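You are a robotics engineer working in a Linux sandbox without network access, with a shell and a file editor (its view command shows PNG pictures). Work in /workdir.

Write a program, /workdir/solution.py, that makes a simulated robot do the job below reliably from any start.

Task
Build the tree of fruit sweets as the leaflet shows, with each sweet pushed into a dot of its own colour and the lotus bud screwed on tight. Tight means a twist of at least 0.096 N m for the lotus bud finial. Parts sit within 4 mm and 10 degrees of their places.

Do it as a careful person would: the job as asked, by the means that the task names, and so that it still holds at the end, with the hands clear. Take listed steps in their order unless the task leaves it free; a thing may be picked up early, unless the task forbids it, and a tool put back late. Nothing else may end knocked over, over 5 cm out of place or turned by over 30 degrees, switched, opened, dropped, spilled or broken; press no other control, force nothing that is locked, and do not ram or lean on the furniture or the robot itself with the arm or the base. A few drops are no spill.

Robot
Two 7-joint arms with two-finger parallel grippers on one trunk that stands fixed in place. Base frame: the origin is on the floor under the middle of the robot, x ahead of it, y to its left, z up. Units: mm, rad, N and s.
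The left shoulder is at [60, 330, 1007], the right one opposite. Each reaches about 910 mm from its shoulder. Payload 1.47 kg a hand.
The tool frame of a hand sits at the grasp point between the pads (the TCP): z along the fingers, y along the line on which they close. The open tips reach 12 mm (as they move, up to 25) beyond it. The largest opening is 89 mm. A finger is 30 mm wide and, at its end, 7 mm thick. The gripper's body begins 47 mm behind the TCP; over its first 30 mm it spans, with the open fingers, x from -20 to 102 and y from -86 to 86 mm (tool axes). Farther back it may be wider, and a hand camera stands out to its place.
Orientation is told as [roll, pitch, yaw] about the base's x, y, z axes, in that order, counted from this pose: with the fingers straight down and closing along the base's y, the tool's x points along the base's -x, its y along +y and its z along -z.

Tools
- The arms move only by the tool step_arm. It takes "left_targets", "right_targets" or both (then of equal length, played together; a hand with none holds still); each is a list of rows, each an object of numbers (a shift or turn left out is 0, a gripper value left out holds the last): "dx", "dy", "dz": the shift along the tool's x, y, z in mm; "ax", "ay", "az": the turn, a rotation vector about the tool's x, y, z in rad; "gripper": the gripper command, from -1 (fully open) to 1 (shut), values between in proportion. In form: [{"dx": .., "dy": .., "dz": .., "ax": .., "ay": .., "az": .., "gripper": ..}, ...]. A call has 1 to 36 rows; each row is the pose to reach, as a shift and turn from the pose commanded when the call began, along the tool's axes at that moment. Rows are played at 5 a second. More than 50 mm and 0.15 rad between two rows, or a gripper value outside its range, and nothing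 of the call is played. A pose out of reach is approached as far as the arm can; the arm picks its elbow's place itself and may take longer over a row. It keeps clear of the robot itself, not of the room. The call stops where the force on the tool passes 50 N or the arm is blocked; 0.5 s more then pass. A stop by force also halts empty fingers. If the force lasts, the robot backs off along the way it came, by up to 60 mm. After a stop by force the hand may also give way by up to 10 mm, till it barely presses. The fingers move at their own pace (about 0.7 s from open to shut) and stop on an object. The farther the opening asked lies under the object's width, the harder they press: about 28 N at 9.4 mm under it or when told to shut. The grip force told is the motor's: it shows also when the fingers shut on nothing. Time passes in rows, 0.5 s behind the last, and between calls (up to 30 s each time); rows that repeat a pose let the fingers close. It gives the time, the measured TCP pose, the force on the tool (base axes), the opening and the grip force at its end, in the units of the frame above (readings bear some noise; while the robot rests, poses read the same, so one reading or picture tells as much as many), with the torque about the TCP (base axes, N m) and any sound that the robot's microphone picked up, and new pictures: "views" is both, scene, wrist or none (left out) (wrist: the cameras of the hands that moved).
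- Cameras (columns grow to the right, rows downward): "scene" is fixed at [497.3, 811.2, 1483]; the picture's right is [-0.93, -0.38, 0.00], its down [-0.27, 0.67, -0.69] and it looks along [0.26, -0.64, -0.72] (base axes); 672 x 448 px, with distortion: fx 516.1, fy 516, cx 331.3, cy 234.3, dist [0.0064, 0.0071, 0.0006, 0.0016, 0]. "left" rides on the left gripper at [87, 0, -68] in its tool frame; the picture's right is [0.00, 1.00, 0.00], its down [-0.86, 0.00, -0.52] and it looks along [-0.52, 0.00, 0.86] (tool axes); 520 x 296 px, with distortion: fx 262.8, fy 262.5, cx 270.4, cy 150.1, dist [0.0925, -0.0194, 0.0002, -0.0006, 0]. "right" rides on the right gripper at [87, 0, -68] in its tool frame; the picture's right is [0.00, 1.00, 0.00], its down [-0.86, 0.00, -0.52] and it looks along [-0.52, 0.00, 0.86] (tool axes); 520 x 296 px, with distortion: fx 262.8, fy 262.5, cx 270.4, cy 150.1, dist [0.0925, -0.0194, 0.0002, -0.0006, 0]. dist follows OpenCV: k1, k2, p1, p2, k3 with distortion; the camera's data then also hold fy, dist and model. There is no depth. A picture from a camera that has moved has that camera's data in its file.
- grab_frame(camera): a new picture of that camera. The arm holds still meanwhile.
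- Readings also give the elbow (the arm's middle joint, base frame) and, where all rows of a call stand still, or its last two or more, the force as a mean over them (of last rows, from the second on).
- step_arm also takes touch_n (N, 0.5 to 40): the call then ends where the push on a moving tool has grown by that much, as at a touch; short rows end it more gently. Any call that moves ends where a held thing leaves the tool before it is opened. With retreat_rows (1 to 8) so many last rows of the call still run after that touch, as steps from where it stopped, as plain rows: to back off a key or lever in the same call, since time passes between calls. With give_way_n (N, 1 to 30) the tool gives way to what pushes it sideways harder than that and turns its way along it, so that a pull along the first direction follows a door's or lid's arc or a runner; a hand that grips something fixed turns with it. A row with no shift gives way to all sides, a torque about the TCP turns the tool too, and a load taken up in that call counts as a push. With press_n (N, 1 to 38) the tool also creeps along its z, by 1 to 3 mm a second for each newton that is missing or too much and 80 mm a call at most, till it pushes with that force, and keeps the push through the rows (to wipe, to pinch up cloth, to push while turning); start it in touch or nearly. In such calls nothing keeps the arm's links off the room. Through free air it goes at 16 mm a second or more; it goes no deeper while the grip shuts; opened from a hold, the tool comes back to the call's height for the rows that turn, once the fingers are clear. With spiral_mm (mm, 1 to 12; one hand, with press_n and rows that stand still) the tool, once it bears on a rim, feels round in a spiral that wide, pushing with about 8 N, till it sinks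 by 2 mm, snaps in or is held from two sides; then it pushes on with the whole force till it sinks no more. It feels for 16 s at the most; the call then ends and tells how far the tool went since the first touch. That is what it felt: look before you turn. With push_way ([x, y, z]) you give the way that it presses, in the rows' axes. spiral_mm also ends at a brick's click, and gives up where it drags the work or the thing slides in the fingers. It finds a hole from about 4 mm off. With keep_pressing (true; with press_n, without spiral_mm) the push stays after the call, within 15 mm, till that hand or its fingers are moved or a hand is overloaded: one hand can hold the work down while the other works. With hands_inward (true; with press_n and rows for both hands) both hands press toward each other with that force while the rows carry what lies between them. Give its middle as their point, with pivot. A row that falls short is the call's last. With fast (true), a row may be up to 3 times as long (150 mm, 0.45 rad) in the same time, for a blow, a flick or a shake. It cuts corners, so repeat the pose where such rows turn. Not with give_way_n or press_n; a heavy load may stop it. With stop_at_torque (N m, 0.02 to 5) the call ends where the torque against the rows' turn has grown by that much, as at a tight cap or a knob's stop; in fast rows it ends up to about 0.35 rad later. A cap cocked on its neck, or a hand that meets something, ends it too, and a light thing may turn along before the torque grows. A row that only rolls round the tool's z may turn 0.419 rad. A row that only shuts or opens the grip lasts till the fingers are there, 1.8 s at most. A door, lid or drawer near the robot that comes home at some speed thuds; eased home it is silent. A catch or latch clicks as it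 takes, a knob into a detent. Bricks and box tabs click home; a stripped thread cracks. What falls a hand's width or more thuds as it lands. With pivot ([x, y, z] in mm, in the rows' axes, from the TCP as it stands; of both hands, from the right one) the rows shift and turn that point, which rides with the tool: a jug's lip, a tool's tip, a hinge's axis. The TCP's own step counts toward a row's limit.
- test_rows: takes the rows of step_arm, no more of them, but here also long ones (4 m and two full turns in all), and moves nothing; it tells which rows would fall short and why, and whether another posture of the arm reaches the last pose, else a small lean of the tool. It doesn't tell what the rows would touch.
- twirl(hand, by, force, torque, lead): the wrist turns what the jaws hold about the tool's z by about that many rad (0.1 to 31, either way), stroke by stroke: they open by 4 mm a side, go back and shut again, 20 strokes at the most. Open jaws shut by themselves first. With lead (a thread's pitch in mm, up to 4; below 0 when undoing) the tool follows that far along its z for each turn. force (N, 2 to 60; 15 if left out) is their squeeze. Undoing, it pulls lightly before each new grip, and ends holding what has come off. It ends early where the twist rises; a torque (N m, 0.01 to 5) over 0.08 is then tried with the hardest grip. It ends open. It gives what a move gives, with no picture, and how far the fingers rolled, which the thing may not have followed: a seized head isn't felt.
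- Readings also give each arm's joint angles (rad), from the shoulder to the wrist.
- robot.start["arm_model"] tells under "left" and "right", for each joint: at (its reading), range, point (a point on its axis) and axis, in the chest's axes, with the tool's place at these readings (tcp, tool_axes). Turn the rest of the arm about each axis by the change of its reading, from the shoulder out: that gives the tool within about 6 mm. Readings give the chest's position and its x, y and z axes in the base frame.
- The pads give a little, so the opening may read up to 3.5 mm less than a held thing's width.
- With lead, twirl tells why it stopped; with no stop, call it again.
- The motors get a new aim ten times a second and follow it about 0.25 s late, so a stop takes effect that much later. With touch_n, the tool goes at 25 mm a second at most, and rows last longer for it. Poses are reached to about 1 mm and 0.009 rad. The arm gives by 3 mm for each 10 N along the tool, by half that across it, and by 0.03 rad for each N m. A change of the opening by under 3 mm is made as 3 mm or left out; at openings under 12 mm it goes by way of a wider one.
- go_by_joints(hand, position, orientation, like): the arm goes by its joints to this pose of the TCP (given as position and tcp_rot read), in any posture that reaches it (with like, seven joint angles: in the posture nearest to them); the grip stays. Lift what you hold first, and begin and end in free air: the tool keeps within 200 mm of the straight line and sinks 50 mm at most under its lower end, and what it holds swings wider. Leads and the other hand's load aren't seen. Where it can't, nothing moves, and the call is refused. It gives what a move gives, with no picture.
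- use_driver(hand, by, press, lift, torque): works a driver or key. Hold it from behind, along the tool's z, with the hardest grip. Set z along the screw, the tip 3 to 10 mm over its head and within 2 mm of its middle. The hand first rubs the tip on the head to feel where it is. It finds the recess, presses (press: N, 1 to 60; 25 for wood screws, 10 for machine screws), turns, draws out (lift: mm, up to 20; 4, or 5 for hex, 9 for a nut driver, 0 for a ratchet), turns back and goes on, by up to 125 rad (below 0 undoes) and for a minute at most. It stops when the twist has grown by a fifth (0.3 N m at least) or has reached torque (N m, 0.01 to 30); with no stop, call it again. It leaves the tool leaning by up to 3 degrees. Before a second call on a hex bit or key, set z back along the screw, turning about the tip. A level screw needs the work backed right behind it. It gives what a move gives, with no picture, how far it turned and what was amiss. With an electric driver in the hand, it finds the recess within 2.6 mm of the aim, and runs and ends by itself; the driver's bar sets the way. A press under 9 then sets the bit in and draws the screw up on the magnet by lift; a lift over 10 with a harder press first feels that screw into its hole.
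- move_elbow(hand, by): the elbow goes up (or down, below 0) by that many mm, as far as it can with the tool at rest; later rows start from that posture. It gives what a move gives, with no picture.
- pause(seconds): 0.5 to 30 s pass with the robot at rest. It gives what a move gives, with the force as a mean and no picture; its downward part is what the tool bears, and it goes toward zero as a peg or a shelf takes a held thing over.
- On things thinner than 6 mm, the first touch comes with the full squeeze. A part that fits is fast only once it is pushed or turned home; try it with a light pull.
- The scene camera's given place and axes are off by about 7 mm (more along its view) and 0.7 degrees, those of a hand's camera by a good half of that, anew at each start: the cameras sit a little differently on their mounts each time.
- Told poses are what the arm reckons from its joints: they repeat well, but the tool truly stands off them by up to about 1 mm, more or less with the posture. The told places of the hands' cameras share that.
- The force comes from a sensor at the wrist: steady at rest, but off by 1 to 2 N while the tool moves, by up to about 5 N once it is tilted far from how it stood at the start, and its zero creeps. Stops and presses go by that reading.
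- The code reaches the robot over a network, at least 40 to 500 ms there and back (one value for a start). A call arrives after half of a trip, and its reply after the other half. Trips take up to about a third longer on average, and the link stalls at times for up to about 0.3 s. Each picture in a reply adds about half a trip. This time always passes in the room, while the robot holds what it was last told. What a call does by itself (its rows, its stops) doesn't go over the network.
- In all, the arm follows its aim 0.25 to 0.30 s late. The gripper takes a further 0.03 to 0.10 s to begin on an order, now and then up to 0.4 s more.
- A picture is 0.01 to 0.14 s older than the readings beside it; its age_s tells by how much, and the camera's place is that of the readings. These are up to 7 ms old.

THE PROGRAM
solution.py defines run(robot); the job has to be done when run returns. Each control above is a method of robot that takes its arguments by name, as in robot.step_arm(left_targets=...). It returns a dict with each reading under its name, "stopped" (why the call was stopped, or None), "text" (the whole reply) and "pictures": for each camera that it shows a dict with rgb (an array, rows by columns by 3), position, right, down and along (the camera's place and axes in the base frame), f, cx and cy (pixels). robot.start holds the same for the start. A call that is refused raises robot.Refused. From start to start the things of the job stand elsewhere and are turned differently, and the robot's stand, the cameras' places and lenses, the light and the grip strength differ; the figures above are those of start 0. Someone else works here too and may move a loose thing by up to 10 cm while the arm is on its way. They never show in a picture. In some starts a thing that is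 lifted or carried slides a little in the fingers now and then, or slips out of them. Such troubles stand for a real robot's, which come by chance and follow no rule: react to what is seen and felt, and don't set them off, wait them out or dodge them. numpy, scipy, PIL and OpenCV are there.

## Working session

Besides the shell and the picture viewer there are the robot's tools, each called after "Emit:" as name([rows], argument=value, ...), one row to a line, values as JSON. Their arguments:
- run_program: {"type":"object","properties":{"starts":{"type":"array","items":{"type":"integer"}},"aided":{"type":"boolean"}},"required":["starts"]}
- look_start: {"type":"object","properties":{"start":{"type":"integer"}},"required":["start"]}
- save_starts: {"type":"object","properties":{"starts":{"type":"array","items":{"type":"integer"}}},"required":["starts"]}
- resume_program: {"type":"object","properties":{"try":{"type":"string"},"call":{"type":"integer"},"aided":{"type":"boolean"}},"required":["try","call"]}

Start 0 reads:
time: 0.0
left_position: [413.0, 208.7, 1056.0]
left_tcp_rot: [0.0, 0.0, 0.0]
left_force: [0.0, 0.0, 0.0]
left_ft_torque: [0.0, 0.0, 0.0]
left_gripper_width: 88.7
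left_grasp_force: 0.0
left_joint angles: [0.658, -0.375, -0.272, 2.143, -0.101, 1.363, -2.716]
left_elbow: [20.9, 378.1, 1297.9]
right_position: [420.7, -193.6, 1051.5]
right_tcp_rot: [0.0, 0.0, -0.002]
right_force: [0.0, 0.0, 0.0]
right_ft_torque: [0.0, 0.0, 0.0]
right_gripper_width: 88.7
right_grasp_force: 0.0
right_joint angles: [1.426, -0.529, -0.838, 2.103, -0.389, 1.422, -2.419]
right_elbow: [81.0, -451.9, 1278.0]
chest position: [0.2, -0.1, 1007.0]
chest axes: [[1.0, -0.0004, 0.0], [0.0004, 1.0, 0.0], [0.0, 0.0, 1.0]]
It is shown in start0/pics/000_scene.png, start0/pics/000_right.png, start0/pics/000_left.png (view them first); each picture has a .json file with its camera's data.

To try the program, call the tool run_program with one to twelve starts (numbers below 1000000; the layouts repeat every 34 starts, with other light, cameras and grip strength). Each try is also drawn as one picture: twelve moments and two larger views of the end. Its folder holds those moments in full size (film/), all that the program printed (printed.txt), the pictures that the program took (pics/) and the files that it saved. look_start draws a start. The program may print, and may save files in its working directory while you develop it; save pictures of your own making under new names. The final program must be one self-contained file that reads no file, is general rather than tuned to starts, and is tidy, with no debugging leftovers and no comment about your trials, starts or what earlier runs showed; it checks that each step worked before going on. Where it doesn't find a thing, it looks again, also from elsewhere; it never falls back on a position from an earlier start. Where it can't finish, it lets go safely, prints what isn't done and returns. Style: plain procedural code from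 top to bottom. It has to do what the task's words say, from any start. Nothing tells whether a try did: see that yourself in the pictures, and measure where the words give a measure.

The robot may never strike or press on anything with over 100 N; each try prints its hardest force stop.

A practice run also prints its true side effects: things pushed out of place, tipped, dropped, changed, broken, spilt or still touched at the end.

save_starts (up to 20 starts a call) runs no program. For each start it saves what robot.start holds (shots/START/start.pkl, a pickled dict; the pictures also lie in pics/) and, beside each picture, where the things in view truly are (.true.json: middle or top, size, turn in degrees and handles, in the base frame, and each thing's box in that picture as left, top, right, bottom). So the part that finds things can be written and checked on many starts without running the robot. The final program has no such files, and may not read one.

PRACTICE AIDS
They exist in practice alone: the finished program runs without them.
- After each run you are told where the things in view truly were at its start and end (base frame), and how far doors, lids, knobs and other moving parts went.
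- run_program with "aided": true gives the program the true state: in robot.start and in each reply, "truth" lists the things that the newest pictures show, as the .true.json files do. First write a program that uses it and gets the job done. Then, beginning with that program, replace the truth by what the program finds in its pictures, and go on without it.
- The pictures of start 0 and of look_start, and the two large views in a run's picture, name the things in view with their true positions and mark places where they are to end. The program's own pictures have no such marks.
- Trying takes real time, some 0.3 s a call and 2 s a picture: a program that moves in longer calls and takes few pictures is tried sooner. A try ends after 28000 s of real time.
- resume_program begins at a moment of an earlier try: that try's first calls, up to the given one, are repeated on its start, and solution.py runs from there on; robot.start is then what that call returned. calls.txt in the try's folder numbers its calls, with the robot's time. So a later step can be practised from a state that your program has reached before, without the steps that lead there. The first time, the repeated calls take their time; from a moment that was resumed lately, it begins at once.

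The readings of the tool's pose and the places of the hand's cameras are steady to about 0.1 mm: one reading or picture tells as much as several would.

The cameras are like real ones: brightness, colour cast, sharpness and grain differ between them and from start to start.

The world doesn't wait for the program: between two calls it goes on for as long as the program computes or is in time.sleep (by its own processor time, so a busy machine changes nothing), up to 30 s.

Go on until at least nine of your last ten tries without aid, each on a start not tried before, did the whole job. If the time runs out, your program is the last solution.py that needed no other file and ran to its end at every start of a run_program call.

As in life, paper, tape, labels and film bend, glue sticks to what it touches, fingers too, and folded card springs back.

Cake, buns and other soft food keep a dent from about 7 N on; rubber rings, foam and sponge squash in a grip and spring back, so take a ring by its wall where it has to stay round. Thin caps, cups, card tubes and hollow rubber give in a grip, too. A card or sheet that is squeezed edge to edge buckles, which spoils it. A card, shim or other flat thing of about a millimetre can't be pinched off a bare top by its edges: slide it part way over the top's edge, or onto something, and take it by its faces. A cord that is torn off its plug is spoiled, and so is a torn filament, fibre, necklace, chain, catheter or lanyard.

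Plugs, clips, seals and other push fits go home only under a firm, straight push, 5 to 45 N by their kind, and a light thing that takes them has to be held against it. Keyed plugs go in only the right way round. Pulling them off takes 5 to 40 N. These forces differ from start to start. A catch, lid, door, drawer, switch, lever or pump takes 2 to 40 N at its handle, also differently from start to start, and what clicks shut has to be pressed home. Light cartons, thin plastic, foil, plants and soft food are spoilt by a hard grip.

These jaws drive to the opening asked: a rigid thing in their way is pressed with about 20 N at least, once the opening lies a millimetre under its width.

```bash
cd /workdir; ls -laR . | head -50; for f in start0/pics/*.json; do echo $f; cat $f; echo; done; nproc; free -g; python3 -c "import sys,numpy,scipy,cv2,PIL;print(sys.version,numpy.__version__,scipy.__version__,cv2.__version__,PIL.__version__)"
```

```text
.:
total 16
drwxr-xr-x  4 agent agent 4096 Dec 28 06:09 .
drwxr-xr-x 22 root  root  4096 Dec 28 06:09 ..
drwxr-xr-x  2 agent agent 4096 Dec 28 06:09 pics
drwxr-xr-x  3 agent agent 4096 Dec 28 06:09 start0

./pics:
total 8
drwxr-xr-x 2 agent agent 4096 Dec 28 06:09 .
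drwxr-xr-x 4 agent agent 4096 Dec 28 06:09 ..

./start0:
total 12
drwxr-xr-x 3 agent agent 4096 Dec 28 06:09 .
drwxr-xr-x 4 agent agent 4096 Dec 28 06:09 ..
drwxr-xr-x 2 agent agent 4096 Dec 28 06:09 pics

./start0/pics:
total 904
drwxr-xr-x 2 agent agent   4096 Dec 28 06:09 .
drwxr-xr-x 3 agent agent   4096 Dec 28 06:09 ..
-rw-r--r-- 1 agent agent    268 Jan  1  1970 000_left.json
-rw-r--r-- 1 agent agent 209009 Jan  1  1970 000_left.png
-rw-r--r-- 1 agent agent    271 Jan  1  1970 000_right.json
-rw-r--r-- 1 agent agent 235471 Jan  1  1970 000_right.png
-rw-r--r-- 1 agent agent    269 Jan  1  1970 000_scene.json
-rw-r--r-- 1 agent agent 454175 Jan  1  1970 000_scene.png
start0/pics/000_left.json
{"position": [326.3, 208.0, 1123.7], "right": [0.002, 1.0, 0.0011], "down": [0.8556, -0.0022, 0.5176], "along": [0.5176, 0.0, -0.8556], "f": 262.8, "cx": 270.4, "cy": 150.1, "fy": 262.5, "dist": [0.0925, -0.0194, 0.0002, -0.0006, 0], "model": "radial", "age_s": 0.048}
start0/pics/000_right.json
{"position": [333.9, -192.8, 1119.6], "right": [0.0026, 1.0, 0.0004], "down": [0.855, -0.0025, 0.5186], "along": [0.5186, -0.0011, -0.855], "f": 262.8, "cx": 270.4, "cy": 150.1, "fy": 262.5, "dist": [0.0925, -0.0194, 0.0002, -0.0006, 0], "model": "radial", "age_s": 0.03}
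start0/pics/000_scene.json
{"position": [497.3, 811.2, 1483.0], "right": [-0.925, -0.38, 0.0], "down": [-0.2744, 0.6677, -0.692], "along": [0.263, -0.6401, -0.7219], "f": 516.1, "cx": 331.3, "cy": 234.3, "fy": 516.0, "dist": [0.0064, 0.0071, 0.0006, 0.0016, 0], "model": "radial", "age_s": 0.107}
2
               total        used        free      shared  buff/cache   available
Mem:               3           0           3           0           0           3
Swap:              0           0           0
3.13.15 (main, Aug  5 2026, 12:25:43) [GCC 15.3.0] 2.3.5 1.16.1 4.12.0 12.3.0
```

View /workdir/start0/pics/000_scene.png

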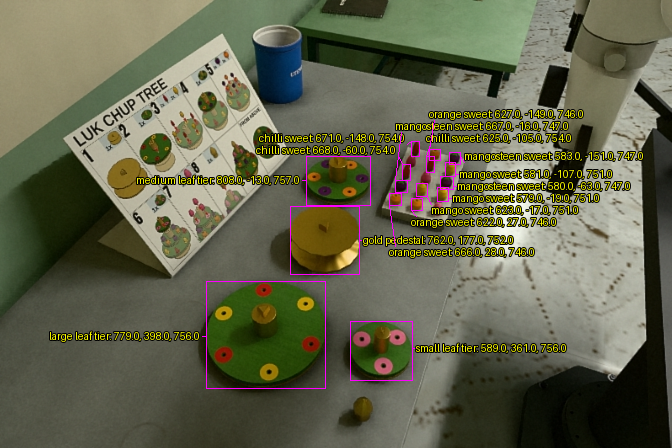

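View /workdir/start0/pics/000_right.png

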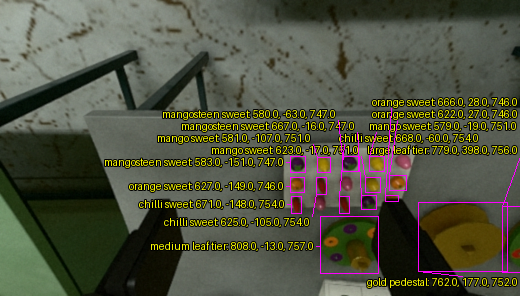

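View /workdir/start0/pics/000_left.png

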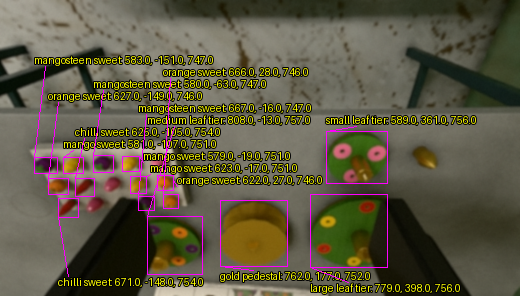

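Emit:
save_starts(starts=[0,1,2,3,4,5,6,7,8,9,10,11,12,13,14,15,16,17,18,19])

```text
shots/0: start.pkl, pics/000_scene.true.json, pics/000_right.true.json, pics/000_left.true.json
shots/1: start.pkl, pics/000_scene.true.json, pics/000_right.true.json, pics/000_left.true.json
shots/2: start.pkl, pics/000_scene.true.json, pics/000_right.true.json, pics/000_left.true.json
shots/3: start.pkl, pics/000_scene.true.json, pics/000_right.true.json, pics/000_left.true.json
shots/4: start.pkl, pics/000_scene.true.json, pics/000_right.true.json, pics/000_left.true.json
shots/5: start.pkl, pics/000_scene.true.json, pics/000_right.true.json, pics/000_left.true.json
shots/6: start.pkl, pics/000_scene.true.json, pics/000_right.true.json, pics/000_left.true.json
shots/7: start.pkl, pics/000_scene.true.json, pics/000_right.true.json, pics/000_left.true.json
shots/8: start.pkl, pics/000_scene.true.json, pics/000_right.true.json, pics/000_left.true.json
shots/9: start.pkl, pics/000_scene.true.json, pics/000_right.true.json, pics/000_left.true.json
shots/10: start.pkl, pics/000_scene.true.json, pics/000_right.true.json, pics/000_left.true.json
shots/11: start.pkl, pics/000_scene.true.json, pics/000_right.true.json, pics/000_left.true.json
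shots/12: start.pkl, pics/000_scene.true.json, pics/000_right.true.json, pics/000_left.true.json
shots/13: start.pkl, pics/000_scene.true.json, pics/000_right.true.json, pics/000_left.true.json
shots/14: start.pkl, pics/000_scene.true.json, pics/000_right.true.json, pics/000_left.true.json
shots/15: start.pkl, pics/000_scene.true.json, pics/000_right.true.json, pics/000_left.true.json
shots/16: start.pkl, pics/000_scene.true.json, pics/000_right.true.json, pics/000_left.true.json
shots/17: start.pkl, pics/000_scene.true.json, pics/000_right.true.json, pics/000_left.true.json
shots/18: start.pkl, pics/000_scene.true.json, pics/000_right.true.json, pics/000_left.true.json
shots/19: start.pkl, pics/000_scene.true.json, pics/000_right.true.json, pics/000_left.true.json
```

```bash
cd /workdir; ls -R shots/0; for f in shots/0/pics/*.true.json; do echo $f; cat $f; echo; done; python3 -c "
import pickle
d=pickle.load(open('shots/0/start.pkl','rb'))
for k,v in d.items():
    if k=='pictures':
        for c,p in v.items(): print(c,{a:(b if a!='rgb' else b.shape) for a,b in p.items()})
    else: print(k,v)
"
```

```text
shots/0:
pics
start.pkl

shots/0/pics:
000_left.json
000_left.png
000_left.true.json
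000_right.json
000_right.png
000_right.true.json
000_scene.json
000_scene.png
000_scene.true.json
shots/0/pics/000_left.true.json
{"time_s": 0.0, "things": [{"name": "gold pedestal", "centre": [762.0, 177.0, 752.0], "size": [134.0, 134.0, 65.0], "yaw": -78.0, "tilt": 0, "foot_top_z": [720.0, 785.0], "box": [220, 200, 287, 266]}, {"name": "large leaf tier", "centre": [779.0, 398.0, 756.0], "size": [200.0, 200.0, 73.0], "yaw": -90.0, "tilt": 0, "foot_top_z": [720.0, 793.0], "box": [310, 194, 387, 267]}, {"name": "mango sweet", "centre": [623.0, -17.0, 751.0], "size": [22.0, 22.0, 47.0], "yaw": -88.0, "tilt": 0, "foot_top_z": [728.0, 775.0], "box": [130, 176, 146, 193]}, {"name": "chilli sweet", "centre": [668.0, -60.0, 754.0], "size": [16.0, 16.0, 53.0], "yaw": -88.0, "tilt": 0, "foot_top_z": [728.0, 781.0]}, {"name": "mango sweet", "centre": [581.0, -107.0, 751.0], "size": [22.0, 22.0, 47.0], "yaw": -88.0, "tilt": 0, "foot_top_z": [728.0, 775.0], "box": [63, 157, 83, 173]}, {"name": "chilli sweet", "centre": [625.0, -105.0, 754.0], "size": [16.0, 16.0, 53.0], "yaw": -88.0, "tilt": 0, "foot_top_z": [728.0, 781.0], "box": [75, 178, 94, 196]}, {"name": "mango sweet", "centre": [579.0, -19.0, 751.0], "size": [22.0, 22.0, 47.0], "yaw": -88.0, "tilt": 0, "foot_top_z": [728.0, 775.0], "box": [122, 156, 139, 171]}, {"name": "chilli sweet", "centre": [671.0, -148.0, 754.0], "size": [16.0, 16.0, 53.0], "yaw": -88.0, "tilt": 0, "foot_top_z": [728.0, 781.0], "box": [58, 198, 78, 217]}, {"name": "medium leaf tier", "centre": [808.0, -13.0, 757.0], "size": [140.0, 140.0, 73.0], "yaw": -101.0, "tilt": 0, "foot_top_z": [720.0, 793.0], "box": [147, 216, 202, 274]}, {"name": "orange sweet", "centre": [622.0, 27.0, 746.0], "size": [24.0, 24.0, 37.0], "yaw": -88.0, "tilt": 0, "foot_top_z": [728.0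, 765.0], "box": [157, 175, 173, 190]}, {"name": "mangosteen sweet", "centre": [667.0, -16.0, 747.0], "size": [25.0, 25.0, 39.0], "yaw": -88.0, "tilt": 0, "foot_top_z": [728.0, 767.0], "box": [138, 196, 154, 210]}, {"name": "orange sweet", "centre": [627.0, -149.0, 746.0], "size": [24.0, 24.0, 37.0], "yaw": -88.0, "tilt": 0, "foot_top_z": [728.0, 765.0], "box": [48, 178, 68, 194]}, {"name": "mangosteen sweet", "centre": [580.0, -63.0, 747.0], "size": [25.0, 25.0, 39.0], "yaw": -88.0, "tilt": 0, "foot_top_z": [728.0, 767.0], "box": [93, 155, 113, 172]}, {"name": "orange sweet", "centre": [666.0, 28.0, 746.0], "size": [24.0, 24.0, 37.0], "yaw": -88.0, "tilt": 0, "foot_top_z": [728.0, 765.0], "box": [163, 194, 178, 208]}, {"name": "mangosteen sweet", "centre": [583.0, -151.0, 747.0], "size": [25.0, 25.0, 39.0], "yaw": -88.0, "tilt": 0, "foot_top_z": [728.0, 767.0], "box": [34, 157, 57, 173]}, {"name": "small leaf tier", "centre": [589.0, 361.0, 756.0], "size": [100.0, 100.0, 72.0], "yaw": -95.0, "tilt": 0, "foot_top_z": [720.0, 792.0], "box": [326, 131, 387, 183]}]}
shots/0/pics/000_right.true.json
{"time_s": 0.0, "things": [{"name": "gold pedestal", "centre": [762.0, 177.0, 752.0], "size": [134.0, 134.0, 65.0], "yaw": -78.0, "tilt": 0, "foot_top_z": [720.0, 785.0], "box": [418, 202, 507, 271]}, {"name": "large leaf tier", "centre": [779.0, 398.0, 756.0], "size": [200.0, 200.0, 73.0], "yaw": -90.0, "tilt": 0, "foot_top_z": [720.0, 793.0], "box": [502, 206, 549, 272]}, {"name": "mango sweet", "centre": [623.0, -17.0, 751.0], "size": [22.0, 22.0, 47.0], "yaw": -88.0, "tilt": 0, "foot_top_z": [728.0, 775.0], "box": [365, 177, 380, 192]}, {"name": "chilli sweet", "centre": [668.0, -60.0, 754.0], "size": [16.0, 16.0, 53.0], "yaw": -88.0, "tilt": 0, "foot_top_z": [728.0, 781.0],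 "box": [339, 196, 349, 213]}, {"name": "mango sweet", "centre": [581.0, -107.0, 751.0], "size": [22.0, 22.0, 47.0], "yaw": -88.0, "tilt": 0, "foot_top_z": [728.0, 775.0], "box": [317, 157, 330, 172]}, {"name": "chilli sweet", "centre": [625.0, -105.0, 754.0], "size": [16.0, 16.0, 53.0], "yaw": -88.0, "tilt": 0, "foot_top_z": [728.0, 781.0], "box": [316, 177, 326, 194]}, {"name": "mango sweet", "centre": [579.0, -19.0, 751.0], "size": [22.0, 22.0, 47.0], "yaw": -88.0, "tilt": 0, "foot_top_z": [728.0, 775.0], "box": [369, 156, 384, 171]}, {"name": "chilli sweet", "centre": [671.0, -148.0, 754.0], "size": [16.0, 16.0, 53.0], "yaw": -88.0, "tilt": 0, "foot_top_z": [728.0, 781.0], "box": [291, 196, 301, 213]}, {"name": "medium leaf tier", "centre": [808.0, -13.0, 757.0], "size": [140.0, 140.0, 73.0], "yaw": -101.0, "tilt": 0, "foot_top_z": [720.0, 793.0], "box": [320, 216, 378, 273]}, {"name": "orange sweet", "centre": [622.0, 27.0, 746.0], "size": [24.0, 24.0, 37.0], "yaw": -88.0, "tilt": 0, "foot_top_z": [728.0, 765.0], "box": [389, 175, 406, 190]}, {"name": "mangosteen sweet", "centre": [667.0, -16.0, 747.0], "size": [25.0, 25.0, 39.0], "yaw": -88.0, "tilt": 0, "foot_top_z": [728.0, 767.0], "box": [361, 195, 376, 209]}, {"name": "orange sweet", "centre": [627.0, -149.0, 746.0], "size": [24.0, 24.0, 37.0], "yaw": -88.0, "tilt": 0, "foot_top_z": [728.0, 765.0], "box": [290, 177, 304, 192]}, {"name": "mangosteen sweet", "centre": [580.0, -63.0, 747.0], "size": [25.0, 25.0, 39.0], "yaw": -88.0, "tilt": 0, "foot_top_z": [728.0, 767.0], "box": [342, 156, 358, 171]}, {"name": "orange sweet", "centre": [666.0, 28.0, 746.0], "size": [24.0, 24.0, 37.0], "yaw": -88.0, "tilt": 0, "foot_top_z": [728.0, 765.0], "box": [385, 195, 398, 201]}, {"name": "mangosteen sweet", "centre": [583.0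, -151.0, 747.0], "size": [25.0, 25.0, 39.0], "yaw": -88.0, "tilt": 0, "foot_top_z": [728.0, 767.0], "box": [290, 156, 305, 172]}, {"name": "small leaf tier", "centre": [589.0, 361.0, 756.0], "size": [100.0, 100.0, 72.0], "yaw": -95.0, "tilt": 0, "foot_top_z": [720.0, 792.0]}]}
shots/0/pics/000_scene.true.json
{"time_s": 0.0, "things": [{"name": "gold pedestal", "centre": [762.0, 177.0, 752.0], "size": [134.0, 134.0, 65.0], "yaw": -78.0, "tilt": 0, "foot_top_z": [720.0, 785.0], "box": [290, 206, 359, 274]}, {"name": "large leaf tier", "centre": [779.0, 398.0, 756.0], "size": [200.0, 200.0, 73.0], "yaw": -90.0, "tilt": 0, "foot_top_z": [720.0, 793.0], "box": [206, 281, 325, 388]}, {"name": "mango sweet", "centre": [623.0, -17.0, 751.0], "size": [22.0, 22.0, 47.0], "yaw": -88.0, "tilt": 0, "foot_top_z": [728.0, 775.0], "box": [416, 183, 427, 196]}, {"name": "chilli sweet", "centre": [668.0, -60.0, 754.0], "size": [16.0, 16.0, 53.0], "yaw": -88.0, "tilt": 0, "foot_top_z": [728.0, 781.0], "box": [402, 164, 410, 180]}, {"name": "mango sweet", "centre": [581.0, -107.0, 751.0], "size": [22.0, 22.0, 47.0], "yaw": -88.0, "tilt": 0, "foot_top_z": [728.0, 775.0], "box": [445, 162, 455, 176]}, {"name": "chilli sweet", "centre": [625.0, -105.0, 754.0], "size": [16.0, 16.0, 53.0], "yaw": -88.0, "tilt": 0, "foot_top_z": [728.0, 781.0], "box": [426, 156, 434, 172]}, {"name": "mango sweet", "centre": [579.0, -19.0, 751.0], "size": [22.0, 22.0, 47.0], "yaw": -88.0, "tilt": 0, "foot_top_z": [728.0, 775.0], "box": [437, 187, 448, 201]}, {"name": "chilli sweet", "centre": [671.0, -148.0, 754.0], "size": [16.0, 16.0, 53.0], "yaw": -88.0, "tilt": 0, "foot_top_z": [728.0, 781.0], "box": [411, 141, 419, 156]}, {"name": "medium leaf tier", "centre": [808.0, -13.0, 757.0], "size": [140.0, 140.0, 73.0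], "yaw": -101.0, "tilt": 0, "foot_top_z": [720.0, 793.0], "box": [306, 156, 370, 205]}, {"name": "orange sweet", "centre": [622.0, 27.0, 746.0], "size": [24.0, 24.0, 37.0], "yaw": -88.0, "tilt": 0, "foot_top_z": [728.0, 765.0], "box": [411, 198, 422, 210]}, {"name": "mangosteen sweet", "centre": [667.0, -16.0, 747.0], "size": [25.0, 25.0, 39.0], "yaw": -88.0, "tilt": 0, "foot_top_z": [728.0, 767.0], "box": [395, 180, 407, 192]}, {"name": "orange sweet", "centre": [627.0, -149.0, 746.0], "size": [24.0, 24.0, 37.0], "yaw": -88.0, "tilt": 0, "foot_top_z": [728.0, 765.0], "box": [429, 149, 440, 160]}, {"name": "mangosteen sweet", "centre": [580.0, -63.0, 747.0], "size": [25.0, 25.0, 39.0], "yaw": -88.0, "tilt": 0, "foot_top_z": [728.0, 767.0], "box": [440, 176, 453, 189]}, {"name": "orange sweet", "centre": [666.0, 28.0, 746.0], "size": [24.0, 24.0, 37.0], "yaw": -88.0, "tilt": 0, "foot_top_z": [728.0, 765.0], "box": [389, 193, 401, 205]}, {"name": "mangosteen sweet", "centre": [583.0, -151.0, 747.0], "size": [25.0, 25.0, 39.0], "yaw": -88.0, "tilt": 0, "foot_top_z": [728.0, 767.0], "box": [449, 152, 460, 164]}, {"name": "small leaf tier", "centre": [589.0, 361.0, 756.0], "size": [100.0, 100.0, 72.0], "yaw": -95.0, "tilt": 0, "foot_top_z": [720.0, 792.0], "box": [350, 321, 412, 380]}]}
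stopped None
text time: 0.0
left_position: [413.0, 208.7, 1056.0]
left_tcp_rot: [0.0, 0.0, 0.0]
left_force: [0.0, 0.0, 0.0]
left_ft_torque: [0.0, 0.0, 0.0]
left_gripper_width: 88.7
left_grasp_force: 0.0
left_joint angles: [0.658, -0.375, -0.272, 2.143, -0.101, 1.363, -2.716]
left_elbow: [20.9, 378.1, 1297.9]
right_position: [420.7, -193.6, 1051.5]
right_tcp_rot: [0.0, 0.0, -0.002]
right_force: [0.0, 0.0, 0.0]
right_ft_torque: [0.0, 0.0, 0.0]
right_gripper_width: 88.7
right_grasp_force: 0.0
right_joint angles: [1.426, -0.529, -0.838, 2.103, -0.389, 1.422, -2.419]
right_elbow: [81.0, -451.9, 1278.0]
chest position: [0.2, -0.1, 1007.0]
chest axes: [[1.0, -0.0004, 0.0], [0.0004, 1.0, 0.0], [0.0, 0.0, 1.0]]
time 0.0
left_position [413.0, 208.7, 1056.0]
left_tcp_rot [0.0, 0.0, 0.0]
left_force [0.0, 0.0, 0.0]
left_ft_torque [0.0, 0.0, 0.0]
left_gripper_width 88.7
left_grasp_force 0.0
left_joint angles [0.658, -0.375, -0.272, 2.143, -0.101, 1.363, -2.716]
left_elbow [20.9, 378.1, 1297.9]
right_position [420.7, -193.6, 1051.5]
right_tcp_rot [0.0, 0.0, -0.002]
right_force [0.0, 0.0, 0.0]
right_ft_torque [0.0, 0.0, 0.0]
right_gripper_width 88.7
right_grasp_force 0.0
right_joint angles [1.426, -0.529, -0.838, 2.103, -0.389, 1.422, -2.419]
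right_elbow [81.0, -451.9, 1278.0]
chest position [0.2, -0.1, 1007.0]
chest axes [[1.0, -0.0004, 0.0], [0.0004, 1.0, 0.0], [0.0, 0.0, 1.0]]
scene {'position': array([ 497.3,  811.2, 1483. ]), 'right': array([-0.925, -0.38 ,  0.   ]), 'down': array([-0.2744,  0.6677, -0.692 ]), 'along': array([ 0.263 , -0.6401, -0.7219]), 'f': 516.1, 'cx': 331.3, 'cy': 234.3, 'fy': 516.0, 'dist': array([0.0064, 0.0071, 0.0006, 0.0016, 0.    ]), 'model': 'radial', 'age_s': 0.107, 'rgb': (448, 672, 3)}
right {'position': array([ 333.9, -192.8, 1119.6]), 'right': array([2.6e-03, 1.0e+00, 4.0e-04]), 'down': array([ 0.855 , -0.0025,  0.5186]), 'along': array([ 0.5186, -0.0011, -0.855 ]), 'f': 262.8, 'cx': 270.4, 'cy': 150.1, 'fy': 262.5, 'dist': array([ 0.0925, -0.0194,  0.0002, -0.0006,  0.    ]), 'model': 'radial', 'age_s': 0.03, 'rgb': (296, 520, 3)}
left {'position': array([ 326.3,  208. , 1123.7]), 'right': array([0.002 , 1.    , 0.0011]), 'down': array([ 0.8556, -0.0022,  0.5176]), 'along': array([ 0.5176,  0.    , -0.8556]), 'f': 262.8, 'cx': 270.4, 'cy': 150.1, 'fy': 262.5, 'dist': array([ 0.0925, -0.0194,  0.0002, -0.0006,  0.    ]), 'model': 'radial', 'age_s': 0.048, 'rgb': (296, 520, 3)}
arm_model {'left': {'at': [0.65851, -0.37559, -0.27175, 2.14292, -0.10123, 1.3631, -2.71591], 'range': [[-3.05433, 3.05433], [-2.02458, 2.05949], [-3.05433, 3.05433], [-0.05236, 3.15905], [-3.05433, 3.05433], [-1.65806, 3.10669], [-3.05433, 3.05433]], 'point': [[60.0, 330.0, 0.0], [60.0, 330.0, 0.0], [-25.0, 395.8, 272.6], [20.8, 378.1, 291.1], [343.7, 240.2, 295.8], [343.7, 240.2, 295.8], [412.9, 208.9, 198.8]], 'axis': [[0.0, 0.0, -1.0], [0.612, 0.7909, 0.0], [0.2901, -0.2245, -0.9303], [0.3921, 0.9147, -0.0985], [-0.891, 0.4042, 0.2066], [0.4132, 0.9106, 0.0004], [0.0001, -0.0005, 1.0]], 'slides':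 [False, False, False, False, False, False, False], 'tcp': [412.9, 209.0, 49.0], 'tool_axes': [[-1.0, 0.0003, 0.0001], [0.0003, 1.0, 0.0005], [-0.0001, 0.0005, -1.0]]}, 'right': {'at': [1.42541, -0.52866, -0.83846, 2.10277, -0.38956, 1.42227, -2.41972], 'range': [[-3.05433, 3.05433], [-2.02458, 2.05949], [-3.05433, 3.05433], [-0.05236, 3.15905], [-3.05433, 3.05433], [-1.65806, 3.10669], [-3.05433, 3.05433]], 'point': [[60.0, -330.0, 0.0], [60.0, -330.0, 0.0], [38.6, -476.2, 253.0], [81.6, -451.9, 270.7], [363.5, -243.5, 291.1], [363.5, -243.5, 291.1], [420.7, -193.3, 194.2]], 'axis': [[0.0, 0.0, 1.0], [-0.9894, 0.1449, 0.0], [-0.0731, -0.499, 0.8635], [-0.5685, 0.7322, 0.375], [0.7432, 0.6526, -0.1475], [-0.6599, 0.7514, -0.0006], [0.0008, -0.0001, -1.0]], 'slides': [False, False, False, False, False, False, False], 'tcp': [420.8, -193.3, 44.4], 'tool_axes': [[-1.0, 0.0011, -0.0008], [0.0011, 1.0, -0.0001], [0.0008, -0.0001, -1.0]]}}
```

Emit:
save_starts(starts=[20,21,22,23,24,25,26,27,28,29,30,31,32,33])

```text
shots/20: start.pkl, pics/000_scene.true.json, pics/000_right.true.json, pics/000_left.true.json
shots/21: start.pkl, pics/000_scene.true.json, pics/000_right.true.json, pics/000_left.true.json
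shots/22: start.pkl, pics/000_scene.true.json, pics/000_right.true.json, pics/000_left.true.json
shots/23: start.pkl, pics/000_scene.true.json, pics/000_right.true.json, pics/000_left.true.json
shots/24: start.pkl, pics/000_scene.true.json, pics/000_right.true.json, pics/000_left.true.json
shots/25: start.pkl, pics/000_scene.true.json, pics/000_right.true.json, pics/000_left.true.json
shots/26: start.pkl, pics/000_scene.true.json, pics/000_right.true.json, pics/000_left.true.json
shots/27: start.pkl, pics/000_scene.true.json, pics/000_right.true.json, pics/000_left.true.json
shots/28: start.pkl, pics/000_scene.true.json, pics/000_right.true.json, pics/000_left.true.json
shots/29: start.pkl, pics/000_scene.true.json, pics/000_right.true.json, pics/000_left.true.json
shots/30: start.pkl, pics/000_scene.true.json, pics/000_right.true.json, pics/000_left.true.json
shots/31: start.pkl, pics/000_scene.true.json, pics/000_right.true.json, pics/000_left.true.json
shots/32: start.pkl, pics/000_scene.true.json, pics/000_right.true.json, pics/000_left.true.json
shots/33: start.pkl, pics/000_scene.true.json, pics/000_right.true.json, pics/000_left.true.json
```

```bash
cd /workdir; mkdir -p v; python3 -c "
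from PIL import Image
im=Image.open('shots/0/pics/000_scene.png')
im.crop((50,20,310,290)).resize((1300,1350),Image.LANCZOS).save('v/leaf0.png')
im.crop((190,120,480,440)).resize((1160,1280),Image.LANCZOS).save('v/parts0.png')
for k in range(3):
  W=Image.new('RGB',(672*3,448*4))
  for i in range(12):
    s=k*12+i
    if s<34:
      try: W.paste(Image.open(f'shots/{s}/pics/000_scene.png'),((i%3)*672,(i//3)*448))
      except Exception as e: print(e)
  W.save(f'v/all{k}.png')
"
```

```text
(no output)
```

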